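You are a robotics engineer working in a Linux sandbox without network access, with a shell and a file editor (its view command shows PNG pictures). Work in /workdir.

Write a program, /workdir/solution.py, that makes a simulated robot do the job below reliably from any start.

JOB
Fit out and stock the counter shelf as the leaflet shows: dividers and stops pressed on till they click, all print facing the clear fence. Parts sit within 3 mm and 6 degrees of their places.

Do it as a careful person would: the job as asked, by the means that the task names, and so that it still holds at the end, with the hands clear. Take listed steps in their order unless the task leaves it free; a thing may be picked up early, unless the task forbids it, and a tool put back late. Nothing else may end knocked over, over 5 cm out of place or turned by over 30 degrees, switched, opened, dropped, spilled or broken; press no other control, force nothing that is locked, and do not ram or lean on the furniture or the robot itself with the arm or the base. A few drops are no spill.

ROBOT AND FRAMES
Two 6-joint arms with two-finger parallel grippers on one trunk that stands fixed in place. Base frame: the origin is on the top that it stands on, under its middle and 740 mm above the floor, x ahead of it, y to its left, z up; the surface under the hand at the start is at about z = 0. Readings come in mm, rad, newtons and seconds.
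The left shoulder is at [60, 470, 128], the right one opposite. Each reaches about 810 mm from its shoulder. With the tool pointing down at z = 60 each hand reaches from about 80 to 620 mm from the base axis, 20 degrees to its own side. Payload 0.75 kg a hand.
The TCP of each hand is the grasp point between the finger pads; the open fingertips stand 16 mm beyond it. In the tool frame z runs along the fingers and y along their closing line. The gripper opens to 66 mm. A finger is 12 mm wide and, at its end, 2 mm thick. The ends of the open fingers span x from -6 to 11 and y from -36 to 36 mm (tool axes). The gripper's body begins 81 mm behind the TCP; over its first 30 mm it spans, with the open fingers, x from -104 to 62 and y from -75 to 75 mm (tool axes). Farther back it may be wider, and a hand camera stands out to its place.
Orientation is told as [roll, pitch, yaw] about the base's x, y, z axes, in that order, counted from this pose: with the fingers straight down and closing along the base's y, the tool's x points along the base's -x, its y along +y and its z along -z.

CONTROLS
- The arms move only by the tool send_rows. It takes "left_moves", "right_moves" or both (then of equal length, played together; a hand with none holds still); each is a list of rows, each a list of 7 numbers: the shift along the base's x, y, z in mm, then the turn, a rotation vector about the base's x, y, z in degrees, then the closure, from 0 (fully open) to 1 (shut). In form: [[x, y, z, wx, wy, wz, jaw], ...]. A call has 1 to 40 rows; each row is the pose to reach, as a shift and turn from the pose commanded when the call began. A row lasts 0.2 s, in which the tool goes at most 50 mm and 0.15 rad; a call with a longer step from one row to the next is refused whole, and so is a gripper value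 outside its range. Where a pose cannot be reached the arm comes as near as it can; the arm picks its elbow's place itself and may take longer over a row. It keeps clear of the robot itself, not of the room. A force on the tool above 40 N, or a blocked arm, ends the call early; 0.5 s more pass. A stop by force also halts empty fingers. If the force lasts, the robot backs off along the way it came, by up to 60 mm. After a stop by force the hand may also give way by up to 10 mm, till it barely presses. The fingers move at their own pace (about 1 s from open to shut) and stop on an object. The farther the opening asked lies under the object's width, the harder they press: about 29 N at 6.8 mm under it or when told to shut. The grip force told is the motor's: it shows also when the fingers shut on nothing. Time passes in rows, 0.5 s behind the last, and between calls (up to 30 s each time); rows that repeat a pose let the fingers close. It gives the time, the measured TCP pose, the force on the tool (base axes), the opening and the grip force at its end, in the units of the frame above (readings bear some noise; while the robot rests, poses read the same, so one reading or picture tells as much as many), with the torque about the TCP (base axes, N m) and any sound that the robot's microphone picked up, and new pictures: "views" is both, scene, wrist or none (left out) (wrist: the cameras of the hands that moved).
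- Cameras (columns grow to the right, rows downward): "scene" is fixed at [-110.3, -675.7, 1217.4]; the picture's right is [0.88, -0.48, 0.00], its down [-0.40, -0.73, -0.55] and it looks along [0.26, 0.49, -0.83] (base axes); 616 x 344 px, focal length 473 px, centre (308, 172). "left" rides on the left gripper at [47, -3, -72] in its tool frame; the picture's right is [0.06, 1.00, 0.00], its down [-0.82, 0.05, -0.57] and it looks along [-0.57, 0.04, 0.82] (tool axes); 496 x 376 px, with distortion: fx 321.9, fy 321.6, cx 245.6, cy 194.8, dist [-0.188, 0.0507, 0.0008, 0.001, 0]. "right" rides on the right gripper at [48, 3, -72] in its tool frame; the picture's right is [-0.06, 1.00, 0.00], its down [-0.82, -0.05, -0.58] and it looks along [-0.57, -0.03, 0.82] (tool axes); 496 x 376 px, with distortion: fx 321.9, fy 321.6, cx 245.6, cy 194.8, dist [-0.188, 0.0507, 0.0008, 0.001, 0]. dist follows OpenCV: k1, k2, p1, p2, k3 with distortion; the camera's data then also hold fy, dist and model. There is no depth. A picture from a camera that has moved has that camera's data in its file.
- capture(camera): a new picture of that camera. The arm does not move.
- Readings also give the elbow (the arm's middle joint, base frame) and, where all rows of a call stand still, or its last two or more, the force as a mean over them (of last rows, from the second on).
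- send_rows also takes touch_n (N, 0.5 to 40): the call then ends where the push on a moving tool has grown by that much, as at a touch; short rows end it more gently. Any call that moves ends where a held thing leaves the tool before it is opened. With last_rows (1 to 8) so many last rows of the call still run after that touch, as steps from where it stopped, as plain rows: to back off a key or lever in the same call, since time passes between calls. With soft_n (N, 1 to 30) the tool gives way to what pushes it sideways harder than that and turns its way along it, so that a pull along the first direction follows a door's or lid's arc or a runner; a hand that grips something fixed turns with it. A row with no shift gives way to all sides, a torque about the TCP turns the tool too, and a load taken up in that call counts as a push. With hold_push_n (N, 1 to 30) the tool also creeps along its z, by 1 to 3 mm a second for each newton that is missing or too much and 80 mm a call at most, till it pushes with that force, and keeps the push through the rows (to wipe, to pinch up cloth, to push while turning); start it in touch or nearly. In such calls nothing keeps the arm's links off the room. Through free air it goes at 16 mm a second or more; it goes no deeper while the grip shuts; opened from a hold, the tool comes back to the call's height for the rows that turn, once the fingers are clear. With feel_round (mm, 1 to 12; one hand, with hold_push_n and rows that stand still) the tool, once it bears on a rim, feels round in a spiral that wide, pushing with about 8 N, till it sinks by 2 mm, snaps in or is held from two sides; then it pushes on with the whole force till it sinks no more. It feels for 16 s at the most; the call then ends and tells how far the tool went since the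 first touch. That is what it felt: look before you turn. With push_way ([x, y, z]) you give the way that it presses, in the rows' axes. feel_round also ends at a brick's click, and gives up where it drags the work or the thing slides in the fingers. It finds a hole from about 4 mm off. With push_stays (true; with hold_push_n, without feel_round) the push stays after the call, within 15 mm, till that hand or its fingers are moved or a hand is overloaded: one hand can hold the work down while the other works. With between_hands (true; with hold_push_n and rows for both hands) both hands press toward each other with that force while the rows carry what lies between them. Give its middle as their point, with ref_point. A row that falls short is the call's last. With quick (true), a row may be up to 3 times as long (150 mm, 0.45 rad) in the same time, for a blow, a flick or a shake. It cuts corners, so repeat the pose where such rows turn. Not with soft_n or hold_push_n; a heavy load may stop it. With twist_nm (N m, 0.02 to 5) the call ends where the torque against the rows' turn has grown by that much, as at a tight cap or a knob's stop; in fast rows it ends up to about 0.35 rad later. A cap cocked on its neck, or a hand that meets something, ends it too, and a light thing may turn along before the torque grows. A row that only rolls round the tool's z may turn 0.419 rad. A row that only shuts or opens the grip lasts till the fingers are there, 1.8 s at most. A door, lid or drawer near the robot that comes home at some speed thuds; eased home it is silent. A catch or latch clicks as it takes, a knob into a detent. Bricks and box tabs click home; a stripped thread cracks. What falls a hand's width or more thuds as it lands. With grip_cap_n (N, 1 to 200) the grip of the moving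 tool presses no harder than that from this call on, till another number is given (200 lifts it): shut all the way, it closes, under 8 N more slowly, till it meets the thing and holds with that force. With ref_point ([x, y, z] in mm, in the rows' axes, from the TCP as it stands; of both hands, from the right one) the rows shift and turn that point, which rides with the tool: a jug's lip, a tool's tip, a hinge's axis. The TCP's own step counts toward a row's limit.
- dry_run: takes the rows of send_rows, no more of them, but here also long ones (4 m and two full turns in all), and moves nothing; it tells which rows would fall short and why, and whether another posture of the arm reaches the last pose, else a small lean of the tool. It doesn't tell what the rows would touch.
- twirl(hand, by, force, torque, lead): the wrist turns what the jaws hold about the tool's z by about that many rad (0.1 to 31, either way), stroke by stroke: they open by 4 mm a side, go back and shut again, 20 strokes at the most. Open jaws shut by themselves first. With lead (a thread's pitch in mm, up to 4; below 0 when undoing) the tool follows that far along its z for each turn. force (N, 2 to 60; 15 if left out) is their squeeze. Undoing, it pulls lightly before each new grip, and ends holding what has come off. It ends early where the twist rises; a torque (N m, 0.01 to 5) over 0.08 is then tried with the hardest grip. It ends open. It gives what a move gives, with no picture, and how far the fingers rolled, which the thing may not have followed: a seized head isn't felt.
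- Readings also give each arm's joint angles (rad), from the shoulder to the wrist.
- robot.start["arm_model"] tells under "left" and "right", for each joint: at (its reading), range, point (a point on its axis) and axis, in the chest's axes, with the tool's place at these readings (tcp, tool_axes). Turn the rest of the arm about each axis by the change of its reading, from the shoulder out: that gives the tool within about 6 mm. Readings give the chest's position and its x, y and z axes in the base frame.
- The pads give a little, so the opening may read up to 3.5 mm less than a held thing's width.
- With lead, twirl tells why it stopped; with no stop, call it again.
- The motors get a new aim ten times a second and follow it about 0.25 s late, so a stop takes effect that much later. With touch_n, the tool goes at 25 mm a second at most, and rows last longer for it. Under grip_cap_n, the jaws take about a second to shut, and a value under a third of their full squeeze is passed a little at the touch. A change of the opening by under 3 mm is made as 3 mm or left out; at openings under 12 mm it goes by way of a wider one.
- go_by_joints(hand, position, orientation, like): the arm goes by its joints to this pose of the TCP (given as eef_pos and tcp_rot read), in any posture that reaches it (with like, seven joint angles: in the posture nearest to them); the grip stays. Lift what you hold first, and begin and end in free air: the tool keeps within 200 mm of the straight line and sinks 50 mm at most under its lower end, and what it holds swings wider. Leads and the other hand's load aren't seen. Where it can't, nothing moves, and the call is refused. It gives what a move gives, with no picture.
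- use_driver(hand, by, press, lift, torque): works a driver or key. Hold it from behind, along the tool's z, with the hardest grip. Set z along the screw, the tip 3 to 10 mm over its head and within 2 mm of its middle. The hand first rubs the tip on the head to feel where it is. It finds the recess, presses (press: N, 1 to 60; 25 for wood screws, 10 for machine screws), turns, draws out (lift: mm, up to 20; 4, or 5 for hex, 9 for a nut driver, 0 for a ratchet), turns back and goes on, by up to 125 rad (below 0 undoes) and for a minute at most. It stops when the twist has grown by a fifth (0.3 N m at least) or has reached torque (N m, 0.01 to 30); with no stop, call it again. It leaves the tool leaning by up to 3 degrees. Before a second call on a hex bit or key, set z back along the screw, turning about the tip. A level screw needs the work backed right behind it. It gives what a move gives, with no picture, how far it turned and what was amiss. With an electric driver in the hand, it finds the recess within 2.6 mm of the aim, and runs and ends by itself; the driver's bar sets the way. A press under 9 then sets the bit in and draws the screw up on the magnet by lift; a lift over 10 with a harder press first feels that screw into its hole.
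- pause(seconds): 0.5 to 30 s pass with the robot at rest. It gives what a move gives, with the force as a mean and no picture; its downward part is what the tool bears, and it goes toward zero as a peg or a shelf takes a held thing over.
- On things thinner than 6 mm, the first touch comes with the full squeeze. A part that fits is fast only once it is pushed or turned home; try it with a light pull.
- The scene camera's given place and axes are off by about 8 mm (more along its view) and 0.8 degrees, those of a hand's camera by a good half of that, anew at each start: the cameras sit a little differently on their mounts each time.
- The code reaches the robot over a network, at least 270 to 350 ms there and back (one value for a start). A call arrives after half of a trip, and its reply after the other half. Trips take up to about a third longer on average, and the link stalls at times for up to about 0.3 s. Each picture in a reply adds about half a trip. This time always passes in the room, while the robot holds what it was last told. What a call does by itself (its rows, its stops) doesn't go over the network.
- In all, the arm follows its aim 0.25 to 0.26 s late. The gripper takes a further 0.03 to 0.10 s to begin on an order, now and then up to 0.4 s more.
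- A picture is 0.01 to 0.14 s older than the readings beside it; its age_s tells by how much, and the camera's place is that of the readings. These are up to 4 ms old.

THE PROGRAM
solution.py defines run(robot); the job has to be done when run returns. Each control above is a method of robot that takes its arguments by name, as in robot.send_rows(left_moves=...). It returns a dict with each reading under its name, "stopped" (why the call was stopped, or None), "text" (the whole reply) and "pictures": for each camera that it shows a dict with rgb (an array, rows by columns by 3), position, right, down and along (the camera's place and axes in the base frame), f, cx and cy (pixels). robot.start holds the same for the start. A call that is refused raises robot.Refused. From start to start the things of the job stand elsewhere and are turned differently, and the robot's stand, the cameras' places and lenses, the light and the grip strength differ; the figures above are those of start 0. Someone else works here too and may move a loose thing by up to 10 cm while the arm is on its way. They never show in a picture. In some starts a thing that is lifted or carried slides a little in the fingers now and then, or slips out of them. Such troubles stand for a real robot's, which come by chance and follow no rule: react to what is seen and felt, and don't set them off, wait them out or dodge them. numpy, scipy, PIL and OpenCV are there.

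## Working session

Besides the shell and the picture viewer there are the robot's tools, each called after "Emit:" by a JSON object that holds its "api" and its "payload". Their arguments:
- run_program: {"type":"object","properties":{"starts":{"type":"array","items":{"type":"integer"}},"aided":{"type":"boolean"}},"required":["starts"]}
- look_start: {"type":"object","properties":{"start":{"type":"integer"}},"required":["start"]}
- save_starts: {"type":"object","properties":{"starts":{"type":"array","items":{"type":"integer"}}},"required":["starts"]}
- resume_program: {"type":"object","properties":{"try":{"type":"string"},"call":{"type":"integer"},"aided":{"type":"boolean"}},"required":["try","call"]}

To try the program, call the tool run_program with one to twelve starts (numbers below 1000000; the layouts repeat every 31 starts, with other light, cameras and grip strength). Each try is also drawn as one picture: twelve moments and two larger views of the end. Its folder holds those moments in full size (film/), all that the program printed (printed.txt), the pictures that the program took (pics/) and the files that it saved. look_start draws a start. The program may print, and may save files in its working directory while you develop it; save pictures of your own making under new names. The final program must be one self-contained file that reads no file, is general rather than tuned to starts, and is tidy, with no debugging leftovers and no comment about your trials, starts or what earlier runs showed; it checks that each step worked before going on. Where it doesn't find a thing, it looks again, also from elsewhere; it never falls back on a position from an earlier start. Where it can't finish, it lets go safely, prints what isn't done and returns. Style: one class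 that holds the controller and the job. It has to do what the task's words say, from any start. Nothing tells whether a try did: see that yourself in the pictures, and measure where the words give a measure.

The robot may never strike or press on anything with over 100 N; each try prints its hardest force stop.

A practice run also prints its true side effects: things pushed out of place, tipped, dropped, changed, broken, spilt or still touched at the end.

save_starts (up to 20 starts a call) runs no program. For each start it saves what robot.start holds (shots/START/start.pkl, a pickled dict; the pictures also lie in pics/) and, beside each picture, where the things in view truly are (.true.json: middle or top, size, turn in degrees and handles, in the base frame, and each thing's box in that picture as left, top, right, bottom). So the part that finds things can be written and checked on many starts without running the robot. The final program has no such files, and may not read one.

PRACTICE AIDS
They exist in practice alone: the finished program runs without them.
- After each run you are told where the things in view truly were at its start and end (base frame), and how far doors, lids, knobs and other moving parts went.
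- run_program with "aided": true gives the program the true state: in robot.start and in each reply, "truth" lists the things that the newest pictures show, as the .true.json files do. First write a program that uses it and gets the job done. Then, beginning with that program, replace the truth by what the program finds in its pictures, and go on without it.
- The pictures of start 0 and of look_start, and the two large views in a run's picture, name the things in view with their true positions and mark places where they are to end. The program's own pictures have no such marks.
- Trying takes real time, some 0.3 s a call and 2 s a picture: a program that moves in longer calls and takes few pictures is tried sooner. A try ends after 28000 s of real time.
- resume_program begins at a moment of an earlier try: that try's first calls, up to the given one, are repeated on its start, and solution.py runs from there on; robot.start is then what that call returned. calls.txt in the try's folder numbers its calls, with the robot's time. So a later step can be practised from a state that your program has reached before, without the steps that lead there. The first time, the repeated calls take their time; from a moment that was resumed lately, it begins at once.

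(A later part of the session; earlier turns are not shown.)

```bash
cd /workdir && sed -n '/== blue/,$p' runs/035_start9/say.txt | cut -c1-150 | grep -v "register\|glide\|settle" | head -50; echo; sed -n '1,/== divider/p' runs/035_start12/say.txt | grep -v "register" | cut -c1-150 | sed -n '/== stop/,$p' | head -90
```

```text
== blue #648
  read_print(blue) #648 t1131 r740
    refit blue v125r 0.72/141 [-7.8 -1.5 -3.4] [-0.2  0.8  3.5] 
plan(blue) -> way(0.2 rightg(x0 c0.1) > rightg(x0 c0.1))
pick_up(right blue g(x0 c0.1)) #668 t1145 r749
  refit blue v126r 0.69/109 [11.2  2.  -1.9] [-0.2  0.2 -0. ] 
  refit blue v127r 0.53/111 [9.5 1.5 0.7] [-0.6  0.6 -1. ] 
  send right False stopped in row 3 (right hand): the force on the tool passed its limit at 53 N (the readings are from after the stop); the commanded
  TROUBLE the way to the blue is blocked
recover() #674 t1162 r754
== blue #674
plan(blue) -> way(0.9 rightg(x0 c0.4) > rightg(x0 c0.4))
pick_up(right blue g(x0 c0.4)) #690 t1162 r757
  refit blue v128r 0.68/64 [-2.9 -4.9  0.7] [ 0.1 -0.2 -3.2] 
  refit blue v129r 0.78/103 [ 1.6  0.9 -0.3] [ 0.8 -0.5  0.1] 
insert(right [ 10 -33  18]) #699 t1180 r762
  refit shelf v130r 0.77/395 [ 0.3 -0.8 -0.8] [-0.1 -0.   0. ] 
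  refit blue v130r 0.64/48 [-0.3 -0.7  2.9] [-1.4  0.1 -0.1] 
  measure None [  9.7 -32.3 130.4] [-0.5 -3.2  0.3] true [  6. -32. 138.] yaw 90 tilt 3
  refit shelf v132r 0.71/542 [ 0.2 -0.3  0.4] [-0.1 -0.1 -0. ] 
  refit blue v132r 0.47/172 [-0.2  1.   7.9] [ 1.2  1.5 -0.6] 
  measure view131 [ 10.5 -33.   90.1] [-1.9  1.4 -0.9] true [  8. -33.  90.] yaw 89 tilt 1
    press (7, 0) [-2.7  1.2 10.4] yaw -0.01 F [-0.5  1.4  5.8]
    press (7, 2) [-1.7  1.1 10.6] yaw 0.14 F [ 0.4 -1.   6.6]
    press (7, 3.5) [-1.2  1.1 10.5] yaw 0.29 F [0.2 0.6 4.8]
  enter(right [ 10 -33  18] 0) -> False
  refit shelf v134r 0.71/470 [-0.3 -0.3 -0.3] [-0.   0.3  0. ] 
  refit blue v134r 0.56/173 [ 0.7 -0.2 -0. ] [-0.2  0.  -0.3] 
  measure view133 [ 10.5 -30.3  79.4] [ 0.4 -0.5  0.1] true [  7. -31.  79.] yaw 90 tilt 1
    press (7, 0) [ 5.1 -0.2  2.3] yaw 0.13 F [0.3 1.6 1.1]
  enter(right [ 10 -33  18] 0) -> True
  push_home(right [ 10 -33  18] view133) -> True
    refit blue v135l 0.52/161 [ 1.8  1.5 -0. ] [-0.   0.4  0.1] 
  sits_right(blue [ 10 -33  18] ) -> True [-1.   1.7 -0. ] true [  7. -33.  63.] yaw 90 tilt 0
review() #731 t1238 r803
    refit fence v137r 0.89/129 [-0.4  0.3 -0.5] [ 0.  -0.   0.1] 
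  sits_right(fence [  0 -64  18] ) -> True [-0.4  0.5 -0.2] true [ -1. -64.  35.] yaw 0 tilt 0
    refit green v138l 0.92/150 [-0.5 -0.2 -0.5] [-0.  -0.3 -0.2] 
  sits_right(green [-79 -33  18] ) -> True [ 1.1 -0.2 -0.5] true [-78. -32.  52.] yaw 0 tilt 0
    refit blue v139r 0.49/144 [-3.   2.9 -2.4] [ 0.5  0.2 -4.4] 
  sits_right(blue [ 10 -33  18] ) -> False [-4.3 -1.5 -2.5] true [  7. -33.  63.] yaw 90 tilt 0
    refit blue v139r 0.49/281 [-4.5  3.6 -4.3] [ 0.6  0.3 -1.6] 
  sits_right(blue [ 10 -33  18] ) -> False [-5.  -3.1 -4.3] true [  7. -33.  63.] yaw 90 tilt 0
    refit red v141r 0.87/148 [-0.2  0.7 -1.1] [-0.2 -0.   0.2] 
  sits_right(red [ 89 -33  18] ) -> True [-0.6 -0.9 -0.9] true [ 88. -33.  56.] yaw 0 tilt 0
== blue #745
plan(blue) -> way(0.0 rightg(x0 c0.0) > rightg(x0 c0.0))
pick_up(right blue g(x0 c0.0)) #745 t1294 r841
  refit blue v142r 0.65/90 [-3.5 -4.2 -5.6] [ 0.5 -0.2  1.5] 
  refit blue v143r 0.63/96 [ 0.4 -0.3 -0. ] [-0.6 -0.4  0. ] 

== stop #107
plan(stop) -> way(25.6 leftg(x0 c0.0) spot[300  21  10])
pick_up(left stop g(x0 c0.0)) #124 t276 r211
  refit stop v49l 0.75/113 [-0.5  0.3  0.4] [-0.2  0.2  0.1] 
  refit stop v50l 0.73/117 [-0.4 -0.1 -0. ] [-0.5  0.4  0.1] 
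set_down(left [300  21  10]) #134 t308 r218
  refit stop v51l 0.70/80 [0.  0.5 1.3] [-0.2 -0.4  0.5] 
== stop #141
plan(stop) -> way(9.6 rightg(x0 c0.0) > leftg(x0 c1.0) meet)
pick_up(right stop g(x0 c0.0)) #141 t321 r224
  refit stop v52r 0.83/117 [0.4 1.1 1.5] [-0.7  0.   0. ] 
  refit stop v53r 0.84/117 [-0.1 -0.6 -0.4] [-0.5 -0.1 -0.1] 
hand_over(right ?) #155 t348 r233
  refit stop v54r 0.84/84 [ 0.1 -0.1 -0.3] [-1.3  0.4 -0. ] 
  refit stop v55l 0.63/108 [-2.1  2.1  1.2] [ 0.  -0.3 -0.6] 
  refit stop v56l 0.61/134 [ 1.  -0.2 -0. ] [ 0.3  0.4 -1.8] 
insert(left [89  1 18]) #169 t379 r247
  refit shelf v57l 0.70/388 [ 0.2 -0.4  0.7] [ 0.   0.1 -0.2] 
  refit stop v57l 0.63/80 [-0.   0.1  0.4] [ 0.   0.4 -0.3] 
  measure None [91.1  0.3 81.6] [ 1.4 -0.9 -1.9] true [89.9  0.5 80. ] yaw -1 tilt 1
  glide 1 [ 0.6  0.6 17.6] yaw 0.53 F [ 0.  -0.5  1.9]
  refit shelf v59l 0.62/289 [-0.  -0.3  0.7] [-0.  -0.4  0.1] 
  refit stop v59l 0.56/213 [-0.   0.1 -0.3] [-0.5 -0.5  0.2] 
  measure view58 [91.1  1.4 54.5] [-0.1  1.   0.7] true [90.1  1.5 54. ] yaw 1 tilt 1
    glide 1 [ 1.6  0.6 10. ] yaw 0.04 F [-2.   3.6  0.6]
    settle 1 [-0.3  0.  10.5] yaw -0.20 F [-1.4  2.3  0.8]
    glide 1 [-1.9 -0.5  7.7] yaw -0.13 F [0.  0.5 6.4]
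    press (7, 0) [2.  0.2 6. ] yaw -0.13 F [ 0.3 -0.2  0.8]
    press (7, 2) [ 1.  -0.4  2.9] yaw -0.08 F [ 0.5 -2.4  1. ]
  enter(left [89  1 18] 0) -> True
    press (10, 0.0) [ 1.  -0.3  1.5] yaw -0.04 F [0.7 0.4 8.2]
    press (16, 0.0) [ 0.9 -0.4  1.3] yaw -0.05 F [ 0.7  0.4 16.1]
    press (21, 0.0) [ 1.1 -0.4  1.2] yaw -0.05 F [-0.5 -1.2 16.2]
    send left True None snap [ 0.5 -2.5 18.1]  #185
    press (26, 0.0) [ 0.8 -0.4  0.5] yaw -0.17 F [ 0.5 -2.5 18.1]
  push_home(left [89  1 18] view58) -> True
== stop #188
plan(stop) -> way(8.9 leftg(x0 c1.8) spot[195  12   1])
slide_shelf(left stop g(x0 c1.8) [195  12   1]) #188 t417 r266
  refit shelf v60l 0.55/699 [ 0.1  0.1 -0.5] [-0.1  0.3 -0.1] 
  refit shelf v61l 0.55/610 [-0.2 -0.3  0.2] [-0.  -0.1 -0.1] 
  send left True None pop [ 1.1 -4.3 -0.2]  #198
  refit shelf v62l 0.23/604 [ -9.9 -12.5  -0.6] [-1.1 -0.2 -1.2] FAILED
  TROUBLE the shelf is not where it was
recover() #202 t443 r278
  search_again(shelf False) #204 t447 r279
    refit shelf v66r 0.67/1182 [ 0.1  0.  -1.8] [ 0.1 -0.3 -0.1] 
== stop #215
plan(stop) -> way(11.3 leftg(x0 c1.0) > rightg(x0 c1.8) meet)
pick_up(left stop g(x0 c1.0)) #215 t482 r298
  refit stop v67l 0.78/97 [ 0.9 -1.5  0.3] [-0.  -0.3 -0. ] 
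  refit stop v68l 0.86/118 [ 0.1 -0.2  0.8] [-0.  -0.4 -0.1] 
hand_over(left ?) #226 t510 r308
  refit stop v69l 0.74/83 [-0.4  1.5  3.1] [-0.3  0.3  0.2] 
  refit stop v70r 0.76/88 [ 0.7 -1.9 -1.7] [ 1.1 -1.9  1.4] 
  refit stop v71r 0.78/70 [-0.3  1.2 -0.8] [-0.1  0.3  0.2] 
insert(right [10  1 18]) #240 t537 r324
  refit shelf v72r 0.73/405 [ 0.1 -0.3  2.2] [0.1 0.1 0.1] 
  refit stop v72r 0.54/46 [-0.1  0.2  1. ] [ 0.2 -0.4  0. ] 
  measure None [ 7.9 -1.2 81.8] [  -3.1   -2.5 -179.9] true [ 7.8 -2.1 80. ] yaw -180 tilt 2
  glide 1 [-2.7  1.1 16.5] yaw -0.27 F [-0.4  0.4  1.7]
  refit shelf v74r 0.70/333 [-0.1 -0.   0.3] [0.  0.2 0. ] 
  refit stop v74r 0.59/182 [-0.1 -0.2 -1.2] [-1.1 -0.2 -0.1] 
  measure view73 [ 6.1  2.1 52.4] [  2.5  -0.1 179.5] true [ 6.2  1.1 52. ] yaw 179 tilt 1
    glide 1 [ 0.6 -0.6 11.2] yaw 0.31 F [-0.9  0.   1. ]
    settle 5 [ 0.4 -0.4 11.1] yaw 0.25 F [-1.3 -1.2  0.8]
    glide 1 [ 1.6 -1.5  6.6] yaw -0.10 F [ 0.7 -2.7  8.3]
    press (7, 0) [ 0.8 -1.2  5.2] yaw 0.20 F [0.5 2.  8. ]
    press (7, 2) [-0.1  0.3  1.2] yaw 0.47 F [0.3 2.  5.9]
  enter(right [10  1 18] 0) -> True
    press (10, 0.0) [-0.   0.2  1.2] yaw 0.36 F [-0.2  0.2 10.1]
    press (16, 0.0) [0.2 0.3 1.1] yaw 0.18 F [ 0.   1.4 16.4]
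    press (21, 0.0) [0.2 0.2 1. ] yaw 0.31 F [ 0.   1.3 17.6]
    send right True None snap [ 1.6  4.8 20.4]  #260
    press (26, 0.0) [0.3 0.2 0. ] yaw 0.35 F [ 1.6  4.8 20.4]
  push_home(right [10  1 18] view73) -> True
== stop #263
plan(stop) -> way(21.9 leftg(x0 c0.4) spot[ 90 270   0])
pick_up(left blue g(x0 c0.4)) #263 t581 r367
  refit blue v75l 0.82/95 [-0.8 -0.4  1.3] [ 0.2  0.  -0.2] 
  refit blue v76l 0.73/103 [-0.2  0.1 -0.5] [-0.3  0.2 -0.1] 
set_down(left [ 90 270   0]) #273 t610 r379
  refit blue v77l 0.81/101 [0.2 0.  0.1] [ 0.1 -0.  -0.1] 
== stop #280
plan(stop) -> way(9.4 leftg(x0 c1.4) > rightg(x0 c0.0) meet)
pick_up(left stop g(x0 c1.4)) #280 t623 r388
  refit stop v78l 0.83/132 [ 0.6 -0.3  1.6] [-0.1  0.5 -0. ] 
  refit stop v79l 0.86/114 [ 0.5  0.3 -0.2] [-0.  -0.5  0.1] 
  send left False stopped in row 6 (left hand): the held thing left the tool; the commanded pose is now the measured one None [-1.2 -0.2 -2. ]  #292
  TROUBLE the stop was not lifted
```

```bash
cd /workdir && ls && wc -l src/*.py && cat src/a_geom.py src/b_shapes.py
```

```text
base.py
build.py
bundle.py
data.py
dev
dig.sh
dry_d.pkl
ed.py
mk.sh
mont.py
o0.txt
o1.txt
off.py
p1.pkl
p2.pkl
pf.pkl
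pf2.pkl
pics
runs
shelf_fit.py
shelfposes.pkl
shots
solution.py
src
src_027
src_034
start0
t1.py
t10.py
t11.py
t12.py
t13.py
t14.py
t15.py
t16.py
t17.py
t18.py
t19.py
t2.py
t20.py
t21.py
t22.py
t3.py
t4.py
t5.py
t6.py
t7.py
t8.py
t9.py
tr.py
track.pkl
u1.py
u2.py
u3.py
u4.py
u5.py
v
view.py
vis.py
vis0.py
w1.py
w2.py
w3.py
w4.py
w5.py
y1.py
y2.py
y3.py
y4.py
   239 src/a_geom.py
   134 src/b_shapes.py
   185 src/c_vision.py
   197 src/c_wsearch.py
   189 src/d_paths.py
   205 src/d_plan.py
   369 src/e_control.py
   478 src/f_job.py
  1996 total
"""Fits out and stocks the counter shelf as its leaflet shows.

Lengths are in mm, angles in rad unless they are named degrees; a pose is a 4 x 4 matrix.
"""
import itertools
from types import SimpleNamespace as Record

import cv2
import numpy as np
from scipy.optimize import least_squares
from scipy.spatial.transform import Rotation

HANDS = ('left', 'right')
SIDE = {'left': 1.0, 'right': -1.0}


# ---------------------------------------------------------------- poses

def turn(vector):
    return cv2.Rodrigues(np.asarray(vector, float))[0]


def turn_vector(R):
    return Rotation.from_matrix(R[:3, :3]).as_rotvec()


def pose(R=None, p=(0, 0, 0)):
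    T = np.eye(4)
    T[:3, 3] = p
    if R is not None:
        T[:3, :3] = R[:3, :3]
    return T


def shift(x=0.0, y=0.0, z=0.0):
    return pose(None, (x, y, z))


def about(axis, degrees):
    return pose(turn(np.eye(3)['xyz'.index(axis)] * np.radians(degrees)))


def on_table(x, y, degrees):
    return shift(x, y) @ about('z', degrees)


def inverse(T):
    return pose(T[:3, :3].T, -T[:3, :3].T @ T[:3, 3])


def rigid(T):
    return pose(turn(turn_vector(T)), T[:3, 3])


def apply(T, points):
    return np.asarray(points, float) @ T[:3, :3].T + T[:3, 3]


def from_twist(d):
    return pose(turn(d[3:]), d[:3])


def difference(A, B):
    """Shift and turn, in the base's axes, that lead from pose B to pose A."""
    return np.r_[A[:3, 3] - B[:3, 3], turn_vector(A[:3, :3] @ B[:3, :3].T)]


def moved(T, d):
    return pose(turn(d[3:]) @ T[:3, :3], T[:3, 3] + d[:3])


def heading(T):
    return np.degrees(np.arctan2(T[1, 0], T[0, 0]))


def levelled(T):
    return on_table(*T[:2, 3], heading(T))


def norm(v):
    return float(np.linalg.norm(v))


def unit(v):
    return v / norm(v)


def require(condition, trouble):
    if not condition:
        raise RuntimeError(trouble)


# ---------------------------------------------------------------- arms

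JOINTS = [0, 1, 3, 4, 5, 6]
DOWN = about('y', 180)
DEAD_BAND = np.array([.004, .0105, .0045, .0015, .001, .0045])
STIFFNESS = np.array([90, 320, 280, 45, 98, 40.0])
TRIM = np.array([.015, .008, .012, .03, .03, .03])
POSE_WEIGHTS = np.array([1, 1, 1, 200, 200, 200.0])
FULL_OPENING = 66.0
TIP = np.array([3.7, 0.0, 15.4])
WIDEST_SWING = 1.333
TIGHT_FOLD = 2.4


def make_arm(model, chest):
    axes = np.array(model['axis'])[JOINTS]
    tool = Rotation.from_matrix(np.array(model['tool_axes']).T).as_matrix()
    limits = np.array(model['range'])[JOINTS] + [.08, -.08]
    limits[0], limits[2, 0], limits[4, 0] = (-1.1, WIDEST_SWING), .55, .15
    return Record(zero=np.array(model['at'])[JOINTS], limits=limits,
                  points=np.array(model['point'])[JOINTS] + chest,
                  axes=axes / np.linalg.norm(axes, axis=1)[:, None],
                  tool=pose(tool, np.array(model['tcp']) + chest))


def forward(arm, q):
    """The tool's pose, its Jacobian and a point on each joint's axis."""
    R, p, axes, points = np.eye(3), np.zeros(3), [], []
    for axis, point, angle in zip(arm.axes, arm.points, q - arm.zero):
        axes.append(R @ axis)
        points.append(R @ point + p)
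        R = R @ turn(axis * angle)
        p = points[-1] - R @ point
    T = pose(R, p) @ arm.tool
    axes, points = np.array(axes), np.array(points)
    return T, np.vstack([np.cross(axes, T[:3, 3] - points).T, axes.T]), points


def jacobian_at(arm, q, point):
    """The Jacobian of a point that is given in the tool's frame."""
    T, J, _ = forward(arm, q)
    return np.vstack([J[:3] + np.cross(J[3:].T, T[:3, :3] @ point).T, J[3:]])


def solve_joints(arm, T, q):
    """Joint angles near q that bring the tool to T, or None."""
    before = np.inf
    for _ in range(40):
        now, J, _ = forward(arm, q)
        error = np.r_[T[:3, 3] - now[:3, 3], cv2.Rodrigues(T[:3, :3] @ now[:3, :3].T)[0][:, 0]] * POSE_WEIGHTS
        if norm(error) < .05:
            return q
        if abs(before - norm(error)) < .01 * norm(error):
            return None
        before, J = norm(error), J * POSE_WEIGHTS[:, None]
        step = np.linalg.solve(J.T @ J + 25 * np.eye(6), J.T @ error)
        q = np.clip(q + step * min(1, .5 / np.abs(step).max()), *arm.limits.T)
    return None


def natural_joints(arm, T):
    """The elbow-up posture with an untwisted forearm that brings the tool to T, or None."""
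    wrist = T[:3, 3] - 200 * T[:3, 2] - arm.points[1]
    if not 170 < norm(wrist) < 606 or norm(wrist[:2]) < 140:
        return None
    bend = np.arccos(norm(wrist) / 606)
    q = np.array([np.arctan2(wrist[1], wrist[0]) * arm.axes[0, 2],
                  np.arccos(wrist[2] / norm(wrist)) - bend - .2, 2 * bend + .2, 0, 0, 0])
    q[4] = np.pi - q[1] - q[2]
    roll = forward(arm, q)[0][:3, :3].T @ T[:3, :3]
    q[5] = np.arctan2(roll[1, 0] - roll[0, 1], roll[0, 0] + roll[1, 1]) * (arm.axes[5] @ arm.tool[:3, 2])
    q = solve_joints(arm, T, np.clip(q, *arm.limits.T))
    return q if q is not None and abs(q[3]) < 1.45 else None


# ---------------------------------------------------------------- solids
# A solid is a box, held as the matrix that maps the cube from -1 to 1 onto it.

def solid(T, low, high):
    low, high = np.array(low, float), np.array(high, float)
    return T @ shift(*(low + high) / 2) @ np.diag([*(high - low) / 2, 1])


def box_parts(solids):
    """Middles, axes and half sizes."""
    solids = np.reshape(solids, (-1, 4, 4))
    half = np.linalg.norm(solids[:, :3, :3], axis=1)
    return solids[:, :3, 3], solids[:, :3, :3] / half[:, None], half


def clearance(these, those, enough=60.0):
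    """The least gap between two sets of solids, by separating axes; negative where they overlap."""
    (p, A, a), (q, B, b) = box_parts(these), box_parts(those)
    way = np.abs(np.einsum('ijk,jkl->ijl', p[:, None] - q, B)) - b
    i, j = np.nonzero(way.max(2) - np.linalg.norm(a, axis=1)[:, None] < enough)
    if len(i) == 0:
        return enough
    A, a, b = A[i].transpose(0, 2, 1), a[i, :, None], b[j, None, :]
    R, t = A @ B[j], A @ (q[j] - p[i])[..., None]
    S, one, two = np.abs(R), [1, 2, 0], [2, 0, 1]
    own = np.abs(t) - a - (S * b).sum(2, keepdims=True)
    other = np.abs((t * R).sum(1, keepdims=True)) - (S * a).sum(1, keepdims=True) - b
    crossed = (np.abs(t[:, two] * R[:, one] - t[:, one] * R[:, two]) - a[:, one] * S[:, two] - a[:, two] * S[:, one]
               - b[..., one] * S[..., two] - b[..., two] * S[..., one] - .01) / np.sqrt(np.maximum(1 - R * R, 1e-6))
    return min(enough, np.max([gaps.max((1, 2)) for gaps in (own, other, crossed)], 0).min())


def lowest(solids):
    solids = np.reshape(solids, (-1, 4, 4))
    return (solids[:, 2, 3] - np.abs(solids[:, 2, :3]).sum(1)).min()


def hidden(eye, points, solids, grow=0.0):
    """Which points the solids hide from the eye."""
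    out = np.zeros(len(points), bool)
    for middle, axes, half in zip(*box_parts(solids)):
        origin = (eye - middle) @ axes
        way = (points - eye) @ axes
        way[np.abs(way) < 1e-9] = 1e-9
        a, b = (-half - grow - origin) / way, (half + grow - origin) / way
        enter, leave = np.minimum(a, b).max(1), np.maximum(a, b).min(1)
        out |= (enter < leave) & (enter < 1) & (leave > 0)
    return out


def finger_section(z, opening):
    """Span in x, and inner and outer y, of a finger at the tool's z."""
    back = min(TIP[2] - z, 68)
    return -2 - .42 * back, 9.2 + .28 * back, opening / 2 + .05 * back, opening / 2 + 2 + .42 * back


GRIPPER_BODY = np.array([solid(np.eye(4), low, high) for low, high in (
    ((-30, -75, -99), (20, 75, -74)), ((-42, -60, -102), (28, 60, -92)), ((18, -13, -94), (63, 13, -66)),
    ((-118, -28, -138), (14, 28, -96)), ((-43, -43, -228), (43, 43, -135)))])


def finger_solids(opening):
    solids, levels = [], (TIP[2], 11, 5, -2, -12, -24, -38, -74)
    for z1, z0 in zip(levels, levels[1:]):
        x0, x1, _, outer = finger_section(z0, opening)
        inner = finger_section(z1, opening)[2]
        solids += [solid(np.eye(4), (x0, inner, z0), (x1, outer, z1)), solid(np.eye(4), (x0, -outer, z0), (x1, -inner, z1))]
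    return np.array(solids)


def gripper_solids(opening):
    return np.concatenate([GRIPPER_BODY, finger_solids(opening)])


# ---------------------------------------------------------------- shapes
# A shape holds its boxes and samples of its edges. Each sample is a row: point, tangent, the
# normals of its two faces, the way to its brighter side (zero if unknown) and a weight.

UP = np.array([0, 0, 1.0])
NOWHERE = np.zeros(3)


def edge(a, b, normals, spacing, bright=NOWHERE, weight=1.0):
    a, b = np.array(a, float), np.array(b, float)
    count = max(1, round(norm(b - a) / spacing))
    return [np.r_[a + (b - a) * (k + .5) / count, (b - a) / norm(b - a), normals[0], normals[1], bright, weight]
            for k in range(count)]


def rectangle(x, y, a, b, z):
    return [(x - a, y - b, z), (x + a, y - b, z), (x + a, y + b, z), (x - a, y + b, z)]


def loft(rings, spacing, weights=1.0, lit=None):
    """Edges of the convex solid through rings of corners; lit is its 'cap' or 'band' if that is bright."""
    rings = np.array(rings, float)
    count, corners = rings.shape[:2]
    weights = np.broadcast_to(weights, count)

    def normal(*face):
        v = np.cross(face, np.roll(face, -1, 0)).sum(0)
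        return v / norm(v) * np.sign(v @ (np.mean(face, 0) - rings.mean((0, 1))))

    faces = [[normal(*rings[0])] * corners]
    faces += [[normal(a[k - 1], a[k], b[k], b[k - 1]) for k in range(corners)] for a, b in zip(rings, rings[1:])]
    faces += [[normal(*rings[-1])] * corners]
    rows = []
    for r, k in itertools.product(range(count), range(corners)):
        below, above, bright = faces[r][k], faces[r + 1][k], NOWHERE
        if lit == 'cap' and r == count - 1:
            bright = -below * (1, 1, 0)
        if lit == 'band' and max(below[2], above[2]) > .7:
            bright = -below if r == 0 else -above
        rows += edge(rings[r, k - 1], rings[r, k], (below, above), spacing, bright, weights[r])
        if r < count - 1:
            beside = faces[r + 1][(k + 1) % corners]
            if above @ beside < .5 and norm(rings[r + 1, k] - rings[r, k]) > 2.7:
                rows += edge(rings[r, k], rings[r + 1, k], (above, beside), spacing, NOWHERE, weights[r])
    return rows


def block(x, y, a, b, z0, z1, spacing, weights=1.0):
    rows = loft([rectangle(x, y, a, b, z0), rectangle(x, y, a, b, z1)], spacing, weights)
    return rows, [((x - a, y - b, z0), (x + a, y + b, z1))]


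def slot(y, a, b, z0, z1, inner_a, inner_b, spacing):
    rows, boxes = block(0, y, a, b, z0, z1, spacing, (.5, 1))
    rim = np.array(rectangle(0, y, inner_a, inner_b, z1))
    for k in range(4):
        rows += edge(rim[k - 1], rim[k], (UP, UP), spacing, np.cross(rim[k] - rim[k - 1], UP))
    return rows, boxes


def peg(x, y, a, b, spacing):
    rings = [rectangle(x, y, a, b, DECK), rectangle(x, y, a, b, PEG_TOP - 2.4),
             rectangle(x, y, a - .9, b - .9, PEG_TOP)]
    return loft(rings, spacing, (.4, .6, 1), 'cap'), [((x - a, y - b, DECK), (x + a, y + b, PEG_TOP - 2.4))]


def blade(a, z0, z1, radius, spacing, lit=None):
    """An upright plate, 3 mm thick, with rounded upper corners."""
    arc = [(a - radius * (1 - np.cos(t)), z1 - radius * (1 - np.sin(t))) for t in np.linspace(0, np.pi / 2, 5)]
    outline = [(-a, z0), (a, z0)] + arc + [(-x, z) for x, z in arc[::-1]]
    rows = loft([[(x, y, z) for x, z in outline] for y in (-1.5, 1.5)], spacing, 1.0, lit)
    return rows, [((-a, -1.5, z0), (a, 1.5, z1 - radius)), ((-a + .6 * radius, -1.5, z0), (a - .6 * radius, 1.5, z1))]


def shape_from(rows, solids):
    corners = np.vstack([apply(box, [(-1, -1, -1), (1, 1, 1)]) for box in solids] or [rows[:, :3]])
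    return Record(rows=rows, points=rows[:, :3], tangents=rows[:, 3:6], normals=(rows[:, 6:9], rows[:, 9:12]),
                  bright=rows[:, 12:15], weights=rows[:, 15], solids=np.array(solids),
                  low=corners.min(0), high=corners.max(0), middle=(corners.min(0) + corners.max(0)) / 2)


def make_shape(*pieces):
    return shape_from(np.array([row for piece in pieces for row in piece[0]]),
                      [solid(np.eye(4), *box) for piece in pieces for box in piece[1]])


def joined(shape, part, T):
    """The shape with a part added at this pose."""
    vectors = part.rows[:, 3:15].reshape(-1, 4, 3) @ T[:3, :3].T
    rows = np.c_[apply(T, part.points), vectors.reshape(-1, 12), part.weights / 2]
    return shape_from(np.vstack([shape.rows, rows]), [*shape.solids, *T @ part.solids])


def finger_edges(opening):
    rows, back = [], (-UP, -UP)
    for side in (1, -1):
        far, near = np.array([[-1.9, side * (opening / 2 + .55), TIP[2]], [8.26, side * (opening / 2 + 1.5), TIP[2]]])
        outer, inner = np.array([5, side * 10.95, -25]), np.array([-12.55, side * 3.45, -35])
        rows += edge(near + .08 * outer, near + outer, back, 1.5, (1, 0, 0))
        rows += edge(far + .06 * inner, far + inner, back, 1.5, (0, -side, 0))
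        rows += edge(far + (1.5, 0, 0), far + (9.5, 0, 0), back, 1.3, (0, -side, 0))
    return make_shape((rows, []))


# The shelf's frame: x along it, y from the fence back to the header, z up from the table.
DECK, PEG_TOP = 18.0, 26.0
RAILS, RAIL_Y = (-133.5, -24.5, 44.5, 133.5), .3
STUDS, STUD_Y = (-79.0, 10.0, 89.0), 1.0
FENCE_Y, HEADER_Y, PACK_Y = -64.2, 66.7, -32.6
# The holder's frame: x along it, y from its fence to its header, z up from the table.
HOLDER_FLOOR, HOLDER_SLOTS = 8.0, 24.0
PACK_SIZES = {'green': (90, 45, 68), 'blue': (50, 45, 90), 'red': (70, 45, 75)}

SHAPES = {
    'shelf': make_shape(block(0, 0, 148.2, 78.2, 3, DECK, 5, (.3, 1)),
                        slot(FENCE_Y, 140, 6.4, DECK, 28, 136, 2.7, 5),
                        slot(HEADER_Y, 94.8, 6.4, DECK, 38, 90.9, 2.5, 5),
                        *[peg(x, RAIL_Y, 2.75, 45, 4) for x in RAILS],
                        *[peg(x, STUD_Y, 11.8, 4.3, 3) for x in STUDS]),
    'holder': make_shape(block(0, 0, 144.8, 37.3, 0, HOLDER_FLOOR, 5, (.4, 1)),
                         block(0, -HOLDER_SLOTS, 140.5, 7, HOLDER_FLOOR, 24.4, 5),
                         block(0, HOLDER_SLOTS, 95.5, 7, HOLDER_FLOOR, 24.4, 5)),
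    'stop': make_shape(block(0, 0, 16, 8.2, 0, 11, 2), blade(16, 11, 42, 8, 2)),
    'divider': make_shape(block(0, 0, 48.9, 7, 0, 10.8, 3, .7), blade(54, 10.8, 55, 12.2, 3, 'band')),
    'fence': make_shape(block(0, 0, 135, 2, 0, 34, 4)),
    'header': make_shape(block(0, 0, 90, 2, 0, 135, 4)),
    **{kind: make_shape(block(0, 0, a / 2, b / 2, 0, c, 3, (.5, 1))) for kind, (a, b, c) in PACK_SIZES.items()},
}


def solids_of(kind, T):
    return list(T @ SHAPES[kind].solids)
```

```bash
cd /workdir && cat src/c_vision.py src/c_wsearch.py
```

```text
# ---------------------------------------------------------------- pictures

def make_view(picture):
    axes = np.array([picture['right'], picture['down'], picture['along']]).T
    rgb = np.ascontiguousarray(picture['rgb'])
    return Record(rgb=rgb, pose=pose(Rotation.from_matrix(axes).as_matrix(), picture['position']),
                  focal=np.array([picture['f'], picture.get('fy', picture['f'])]),
                  centre=np.array([picture['cx'], picture['cy']]),
                  lens=np.array(picture.get('dist', np.zeros(5)), float),
                  covered=np.zeros(rgb.shape[:2], bool), others=[], slopes=None, tints=None)


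def project(view, points):
    """Pixels of points in the base frame, and their depths."""
    P = (points - view.pose[:3, 3]) @ view.pose[:3, :3]
    depth = np.maximum(P[..., 2], 1.0)
    x, y = P[..., 0] / depth, P[..., 1] / depth
    r = np.minimum(x * x + y * y, 1.8)
    k1, k2, p1, p2, k3 = view.lens
    gain = 1 + r * (k1 + r * (k2 + r * k3))
    bent = np.stack([x * gain + 2 * p1 * x * y + p2 * (r + 2 * x * x),
                     y * gain + p1 * (r + 2 * y * y) + 2 * p2 * x * y], -1)
    return bent * view.focal + view.centre, P[..., 2]


def in_sight(view, points):
    """Which points fall on a part of the picture that the hand's own fingers leave free."""
    pixels, depth = project(view, points)
    height, width = view.covered.shape
    u, v = np.clip(pixels[..., 0], 0, width - 1).astype(int), np.clip(pixels[..., 1], 0, height - 1).astype(int)
    return (depth > 20) & (u > 2) & (u < width - 4) & (v > 2) & (v < height - 4) & ~view.covered[v, u]


def sample(image, pixels):
    grid = pixels.astype(np.float32).reshape(-1, pixels.shape[-2], 2)
    return cv2.remap(image, grid, None, cv2.INTER_LINEAR).reshape(pixels.shape[:-1] + image.shape[2:])


def finger_cover(view, tool, opening):
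    """The pixels that the hand's own fingers fill."""
    wedge = np.zeros(view.covered.shape, np.uint8)
    for side in (1, -1):
        def corners(z, side=side):
            x0, x1, inner, outer = finger_section(z, opening)
            return [(x0, side * (inner + .045 * (TIP[2] - z)), z), (x1 - 1, side * (outer - 1), z),
                    (x1, side * inner, z), (x0, side * outer, z)]
        for z in np.arange(TIP[2], -50, -8):
            pixels, depth = project(view, apply(tool, corners(z) + corners(z - 8)))
            if (depth > 8).all():
                cv2.fillConvexPoly(wedge, cv2.convexHull(np.round(pixels).astype(np.int32)), 1)
    dark = (cv2.blur(view.rgb, (3, 3)).max(2) < 55).astype(np.uint8)
    dark = cv2.morphologyEx(dark, cv2.MORPH_OPEN, np.ones((15, 15), np.uint8))
    dark[:int(view.centre[1])] = 0
    wedge |= dark & cv2.dilate(wedge, np.ones((61, 61), np.uint8))
    return cv2.dilate(wedge, cv2.getStructuringElement(cv2.MORPH_ELLIPSE, (9, 9))) > 0


def slopes(view):
    """Colour gradients along the columns and rows, relative to the brightness round about."""
    if view.slopes is None:
        image = cv2.GaussianBlur(view.rgb.astype(np.float32), (0, 0), .5)
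        level = 32 * (cv2.GaussianBlur(image.mean(2), (0, 0), 8)[..., None] + 25)
        view.slopes = cv2.Scharr(image, -1, 1, 0) / level, cv2.Scharr(image, -1, 0, 1) / level
    return view.slopes


def visible_samples(view, shape, T, blockers):
    eye, points = apply(inverse(T), view.pose[:3, 3]), apply(T, shape.points)
    way = eye - shape.points
    way /= np.linalg.norm(way, axis=1)[:, None]
    facing = np.maximum(*[(way * n).sum(1) for n in shape.normals]) > .01
    index = np.flatnonzero(facing & (np.abs((way * shape.tangents).sum(1)) < .985) & in_sight(view, points))
    index = index[~hidden(eye, shape.points[index], shape.solids, -.3)]
    return index[~hidden(view.pose[:3, 3], points[index], [*blockers, *view.others], 1.0)]


def find_edges(view, shape, T, index, reach):
    """For each edge sample: its normal in the picture, and the places and strengths of edges along that."""
    points = apply(T, shape.points[index])
    pixels = project(view, points)[0]
    along = project(view, points + .3 * shape.tangents[index] @ T[:3, :3].T)[0] - pixels
    along /= np.linalg.norm(along, axis=1)[:, None] + 1e-9
    across = np.c_[-along[:, 1], along[:, 0]]
    bright = ((project(view, points + .01 * shape.bright[index] @ T[:3, :3].T)[0] - pixels) * across).sum(1)
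    offsets = np.arange(-reach - 1, reach + 1.01, .5)
    line = pixels[:, None] + offsets[None, :, None] * across[:, None]
    du, dv = [sum(sample(slope, line + s * along[:, None]) for s in (-1.5, 0, 1.5)) / 3 for slope in slopes(view)]
    rise = du * across[:, 0, None, None] + dv * across[:, 1, None, None]
    skew = du * along[:, 0, None, None] + dv * along[:, 1, None, None]
    size = np.sqrt((rise ** 2).mean(2))
    middle = size[:, 1:-1]
    strength = np.maximum(middle - 1.5 * np.sqrt((skew ** 2).mean(2))[:, 1:-1], 0)
    strength *= (middle > size[:, :-2]) & (middle >= size[:, 2:])
    strength *= np.where(rise.sum(2)[:, 1:-1] * bright[:, None] < -1e-9, .03, 1)
    strength *= sample(view.covered.astype(np.float32), line)[:, 1:-1] < .5
    best, rows = np.argsort(-strength, axis=1)[:, :4], np.arange(len(index))[:, None]
    before, peak, after = size[rows, best], size[rows, best + 1], size[rows, best + 2]
    fine = np.clip(.5 * (before - after) / np.minimum(before - 2 * peak + after, -1e-9), -.5, .5)
    strength = strength[rows, best]
    strength = strength ** 2 / (strength ** 2 + .012 ** 2) * (strength / (strength[:, :1] + 1e-9)) ** .4
    return across, (pixels * across).sum(1)[:, None] + offsets[best + 1] + .5 * fine, strength


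def edge_terms(view, shape, T, edges, frame, width):
    """Normal equations for a move of the shape, in the given frame, onto the edges; and the weight found and sought."""
    index, across, places, strength = edges
    points, axes, weights = apply(T, shape.points[index]), frame[:3, :3], shape.weights[index]
    here = (project(view, points + np.vstack([NOWHERE, .05 * axes.T])[:, None])[0] * across).sum(2)
    slope = (here[1:] - here[0]).T / .05
    J = np.c_[slope, np.cross((points - frame[:3, 3]) @ axes, slope)]
    gaps = places - here[0][:, None]
    likely = strength * np.exp(-.5 * (gaps / width) ** 2)
    mass = likely.sum(1)
    weighted = J.T * (.3 * weights * mass / (mass + .15) / width ** 2)
    found = weights @ (strength * np.exp(-.5 * (gaps / .8) ** 2)).max(1)
    return weighted @ J, weighted @ ((likely * gaps).sum(1) / (mass + 1e-9)), found, weights.sum()


def edges_of(view, shape, T, reach, blockers):
    index = visible_samples(view, shape, T, blockers)
    return (index, *find_edges(view, shape, T, index, reach)) if len(index) > 3 else None


def widths(reach):
    return np.geomspace(.6 * reach, max(.25 * reach, .5), 4)


def twist_in(frame, T, guess):
    """The move, in the given frame, that leads from the guess to T."""
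    change = inverse(frame) @ T @ inverse(guess) @ frame
    return np.r_[change[:3, 3], cv2.Rodrigues(change[:3, :3])[0][:, 0]]


def twisted(frame, twist, T):
    return frame @ from_twist(twist) @ inverse(frame) @ T


def fit_shape(views, shape, guess, frame, spread, reaches=(8, 4, 2), blockers=(), start=None):
    """Lays the shape's edges on those in the views.

    spread tells how far the pose may lie from the guess, as shifts and turns in the given frame.
    The result holds the pose, the share of the visible edges that were found and their count.
    """
    T, prior = guess if start is None else start, np.diag(1 / np.array(spread, float) ** 2)
    result = Record(pose=T, score=0.0, count=0, information=prior)
    for reach in reaches:
        seen = [(view, edges) for view in views if (edges := edges_of(view, shape, T, reach, blockers))]
        if not seen:
            return result
        for width in widths(reach):
            H, g, found, sought = map(sum, zip(*[edge_terms(view, shape, T, edges, frame, width) for view, edges in seen]))
            T = twisted(frame, np.linalg.solve(H + prior, g - prior @ twist_in(frame, T, guess)), T)
        result = Record(pose=rigid(T), score=found / sought, count=sum(len(edges[0]) for _, edges in seen),
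                        information=H + prior)
    return result


def fit_together(own, witness, bodies, frame, spread):
    """Refines the bodies (shape, pose, guess, spread, blockers) and the witness's pose, which has this spread."""
    movers = [*bodies, witness]
    prior = np.diag(1 / np.r_[np.ravel([body.spread for body in bodies]), spread] ** 2)
    blocks = np.eye(len(prior)).reshape(len(movers), 6, -1)
    for reach in (3, 2):
        seen = [(view, body, block - (view is witness) * blocks[-1], edges)
                for body, block in zip(bodies, blocks) for view in (own, witness)
                if (edges := edges_of(view, body.shape, body.pose, reach, body.blockers))]
        for width in widths(reach):
            H, g = prior.copy(), -prior @ np.ravel([twist_in(frame, mover.pose, mover.guess) for mover in movers])
            for view, body, block, edges in seen:
                terms = edge_terms(view, body.shape, body.pose, edges, frame, width)
                H, g = H + block.T @ terms[0] @ block, g + block.T @ terms[1]
            for mover, twist in zip(movers, np.linalg.solve(H, g).reshape(-1, 6)):
                mover.pose = rigid(twisted(frame, twist, mover.pose))


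def best_fit(views, shape, guess, frame, spread, tries, reaches=(8, 4, 2), blockers=()):
    """The best of several fits that begin at poses scattered round the guess."""
    draws = np.random.default_rng(0).normal(size=(tries, 6)) * spread * .7
    draws[0] = 0
    fits = [fit_shape(views, shape, guess, frame, spread, reaches, blockers, twisted(frame, d, guess)) for d in draws]
    most = max(fit.count for fit in fits) + 1
    return max(fits, key=lambda fit: fit.score * min(1, 1.25 * fit.count / most)
               - norm(twist_in(frame, fit.pose, guess) / spread) ** 2 / (most + 40))


# ---------------------------------------------------------------- colours and plans
# A tint is (red over green, blue over green, lightness), each as a logarithm and relative to the table.

COLOURS = {
    'shelf': ((-.25, .065, -2.2), (.0, .25, .15)),
    'holder': ((.09, -.42, -.9), (.3, -.07, .2)),
    'stop': ((.32, -2.5, -1.4), (1.0, -.2, .3)),
    'green': ((-1.5, -1.3, -1.1), (-.25, -.2, .3)),
    'blue': ((-.9, .28, -1.5), (-.05, 1.2, .3)),
    'red': ((.42, -.06, -1.6), (2.2, .45, .3)),
    'band': ((-.15, -3.0, -1.4), (.15, -.7, .2)),
    'table': ((-.03, -.035, -.5), (.03, .02, .25)),
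    'paper': ((-.02, .0, .06), (.08, .09, .9)),
}
WORK_AREA = (-70, -720), (720, 620)


def log_tints(rgb):
    red, green, blue = np.moveaxis(np.log(rgb.astype(np.float32) + 8), -1, 0)
    return np.stack([red - green, blue - green, (red + green + blue) / 3], -1)


def table_tint(views):
    """The commonest tint of the table's top in these views."""
    cells = plan_cells((100, -500), (500, 500), 0, 15).reshape(-1, 3)
    tints = np.vstack([log_tints(sample(cv2.blur(view.rgb, (5, 5)), project(view, cells)[0]))[in_sight(view, cells)]
                       for view in views])
    tint = np.median(tints, 0)
    for width in (2, 1, 1):
        tint = np.median(tints[(np.abs(tints - tint) < width * np.array([.025, .025, .3])).all(1)], 0)
    return tint


def tints(view):
    if view.tints is None:
        view.tints = log_tints(cv2.GaussianBlur(view.rgb.astype(np.float32), (0, 0), .9)) - view.hand.table
    return view.tints


def coloured(view, colour):
    low, high = COLOURS[colour]
    return ((tints(view) > low) & (tints(view) < high)).all(2).astype(np.float32)


def bright_lines(view):
    """How far each pixel stands out as part of a thin, pale line."""
    light = cv2.GaussianBlur(log_tints(view.rgb)[..., 2], (0, 0), .7)
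    ridge = cv2.morphologyEx(light, cv2.MORPH_TOPHAT, cv2.getStructuringElement(cv2.MORPH_ELLIPSE, (9, 9)))
    pale = (np.abs(tints(view)[..., :2] - (0, .03)) < .06).all(2) & (tints(view)[..., 2] > -.1)
    return cv2.dilate(np.clip(ridge / .12, 0, 1) * pale, np.ones((2, 2))).astype(np.float32)


def plan_cells(low, high, z, size):
    x, y = np.meshgrid(np.arange(low[0], high[0], size), np.arange(low[1], high[1], size))
    return np.stack([x, y, np.full_like(x, z)], -1).astype(float)


def plan_of(views, images, cells):
    """The mean of the images over a level grid of cells, and by how much the views see each cell."""
    total, seen = np.zeros((2, *cells.shape[:2]), np.float32)
    for view, image in zip(views, images):
        distance = np.linalg.norm(cells - view.pose[:3, 3], axis=2)
        weight = in_sight(view, cells) * np.minimum(1, (450 / distance) ** 4)
        total += weight * sample(image, project(view, cells)[0])
        seen += weight
    return total / (seen + 1e-6), seen


def best_places(plan, cells, template, angles, count):
    """The poses, with their scores, at which a template of rectangles (x0, y0, x1, y1, weight) fits best."""
    size = cells[0, 1, 0] - cells[0, 0, 0]
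    reach = int(1.42 * np.abs(np.array(template)[:, :4]).max() / size) + 1
    x, y = np.meshgrid(*[np.arange(-reach, reach + 1) * size] * 2)
    scores, apart = [], np.maximum(1.9 * np.array(template[0][2:4]), 14)
    for angle in np.radians(angles):
        u, v = x * np.cos(angle) + y * np.sin(angle), y * np.cos(angle) - x * np.sin(angle)
        kernel = np.zeros_like(u)
        for x0, y0, x1, y1, weight in template:
            inside = (np.clip(np.minimum(u - x0, x1 - u) / size + .5, 0, 1)
                      * np.clip(np.minimum(v - y0, y1 - v) / size + .5, 0, 1))
            kernel += weight * inside / inside.sum()
        scores.append(cv2.filter2D(plan, -1, kernel, borderType=cv2.BORDER_CONSTANT))
    best, which, places = np.max(scores, 0), np.argmax(scores, 0), []
    for _ in range(count):
        k = np.unravel_index(best.argmax(), best.shape)
        places.append((float(best[k]), on_table(*cells[k][:2], angles[which[k]])))
        best[(np.abs(apply(inverse(places[-1][1]), cells)[..., :2]) < apart).all(2)] = -1
    return places


def outlined(a, b, rim):
    """A template for a rectangle with half sides a and b that stands out from a rim round it."""
    share = a * b / ((a + rim) * (b + rim) - a * b)
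    return [(-a, -b, a, b, 1 + share), (-a - rim, -b - rim, a + rim, b + rim, -1 - share)]


def lying(kind):
    """The pose of a stop or divider that lies on its side, centred over the origin."""
    top, foot = SHAPES[kind].high[2], SHAPES[kind].high[1]
    tilt = np.arctan((foot - 1.5) / (top - 11))
    T = about('x', 90 + np.degrees(tilt)) @ shift(z=-top / 2)
    return shift(z=-apply(T, [(0, -1.5, top)])[0, 2]) @ T


def search_plan(colour, height, cell, template, step, least, poses):
    return Record(colour=colour, height=height, cell=cell, template=template, angles=np.arange(0, 180, step),
                  least=least, poses=poses)


EITHER_WAY = [np.eye(4), about('z', 180)]
SEARCHES = {
    'shelf': search_plan('shelf', DECK, 6, outlined(148, 78, 25), 5, .08, EITHER_WAY),
    'holder': search_plan('holder', 12, 4, outlined(145, 37, 15), 3, .25, EITHER_WAY),
    'divider': search_plan(None, 55, 2, [(-46, -1.5, 46, 1.5, 1.5), (-62, -7, 62, 7, -1.5)], 2, .2, [np.eye(4)]),
    'stop': search_plan('stop', 8, 3, outlined(17, 20, 8), 15, .3,
                        [about('z', degrees) @ lying('stop') for degrees in range(0, 360, 30)]),
    **{kind: search_plan(kind, c, 3, outlined(a / 2, b / 2, 10), 6, .25,
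                         [about('z', degrees) for degrees in (0, 90, 45, -45)])
       for kind, (a, b, c) in PACK_SIZES.items()},
}
RESTING = (8, 8, 1.5, .01, .01, .15)


def likely_places(kind, views, area, count):
    """Poses on the table where the views' colours suggest a thing of this kind."""
    spec = SEARCHES[kind]
    cells = plan_cells(*area, spec.height, spec.cell)
    plan, seen = plan_of(views, [coloured(v, spec.colour) if spec.colour else bright_lines(v) for v in views], cells)
    places = best_places(plan * (seen > .03), cells, spec.template, spec.angles, count)
    return [(score, place) for score, place in places if score > spec.least]


def view_worth(view, shape, T, blockers):
    """How much of the shape the view shows, and from how near."""
    return len(visible_samples(view, shape, T, blockers)) / norm(view.pose[:3, 3] - T[:3, 3])


def apart(view, others):
    """How far the view lies from the nearest of the others, up to a distance that makes it a new one."""
    return min([norm(view.pose[:3, 3] - other.pose[:3, 3]) for other in others if other] + [200])


def best_views(views, shape, T, blockers, count):
    worth = [view_worth(view, shape, T, blockers) for view in views]
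    return [views[k] for k in np.argsort(worth)[::-1][:count] if worth[k] > .3 * max(worth)]


def search(kind, shape, views, area, count, blockers):
    """Fits of the things of this kind in the area, the best first."""
    fits = []
    for likeness, place in likely_places(kind, views, area, count):
        poses = [place @ T for T in SEARCHES[kind].poses]
        near = best_views(views, shape, poses[0], blockers, 4)
        fit = max((fit_shape(near, shape, T, place, RESTING, (7, 4, 2), blockers) for T in poses),
                  key=lambda fit: fit.score)
        fit.likeness = likeness
        if all(norm(fit.pose[:3, 3] - other.pose[:3, 3]) > 15 for other in fits):
            fits.append(fit)
    return sorted(fits, key=lambda fit: -fit.score * fit.likeness)


def face_points(view, kind, T, side, blockers):
    """The points that the view shows of a thing's front (side -1) or back (side 1), where print may lie."""
    a, b, top = SHAPES[kind].high
    low, high = (top - 42, top - 14) if kind == 'header' else (12, top - 12)
    points = apply(T, np.random.default_rng(0).uniform((11 - a, 0, low), (a - 11, 0, high), (60, 3)) + (0, side * b, 0))
    way = view.pose[:3, 3] - points.mean(0)
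    facing = side * T[:3, 1] @ way > .2 * norm(way) and norm(way) < 650
    return points[facing & in_sight(view, points) & ~hidden(view.pose[:3, 3], points, blockers + view.others, 2.0)]


def print_evidence(views, kind, T, blockers):
    """Above zero if the print lies on the front at this pose, below if on the back; near zero if unseen."""
    evidence = 0.0
    for side in (-1, 1):
        found = [tint for view in views if len(points := face_points(view, kind, T, side, blockers))
                 for tint in sample(tints(view), project(view, points)[0])]
        if len(found) > 15:
            printed = (np.abs(np.array(found)[:, :2] - (0, .02)).max(1) > .12).mean()
            evidence += -side * (printed - .5) * min(len(found), 120) / 60
    return evidence


def find_leaflets(views):
    """Solids for the leaflets, which lean back from the edge where the table's colour ends."""
    cells = plan_cells((330, -700), (720, 900), 0, 5)
    paper, table = [plan_of(views, [coloured(v, colour) for v in views], cells)[0] for colour in ('paper', 'table')]
    template = [(-210, 5, 210, 70, 1.3), (-210, -35, 210, -5, -.7), (-240, 0, -212, 30, -.1), (212, 0, 240, 30, -.1)]
    places = best_places(paper * (1 - table) - .5 * table, cells, template, np.arange(-120, -59, 2), 2)
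    return [solid(place @ about('x', -28), (-218, -3, 0), (218, 90, 303)) for score, place in places if score > .45]


def bare_table(views, cells):
    """How surely each cell shows the bare table."""
    return plan_of(views, [coloured(view, 'table') for view in views], cells)[0]
```

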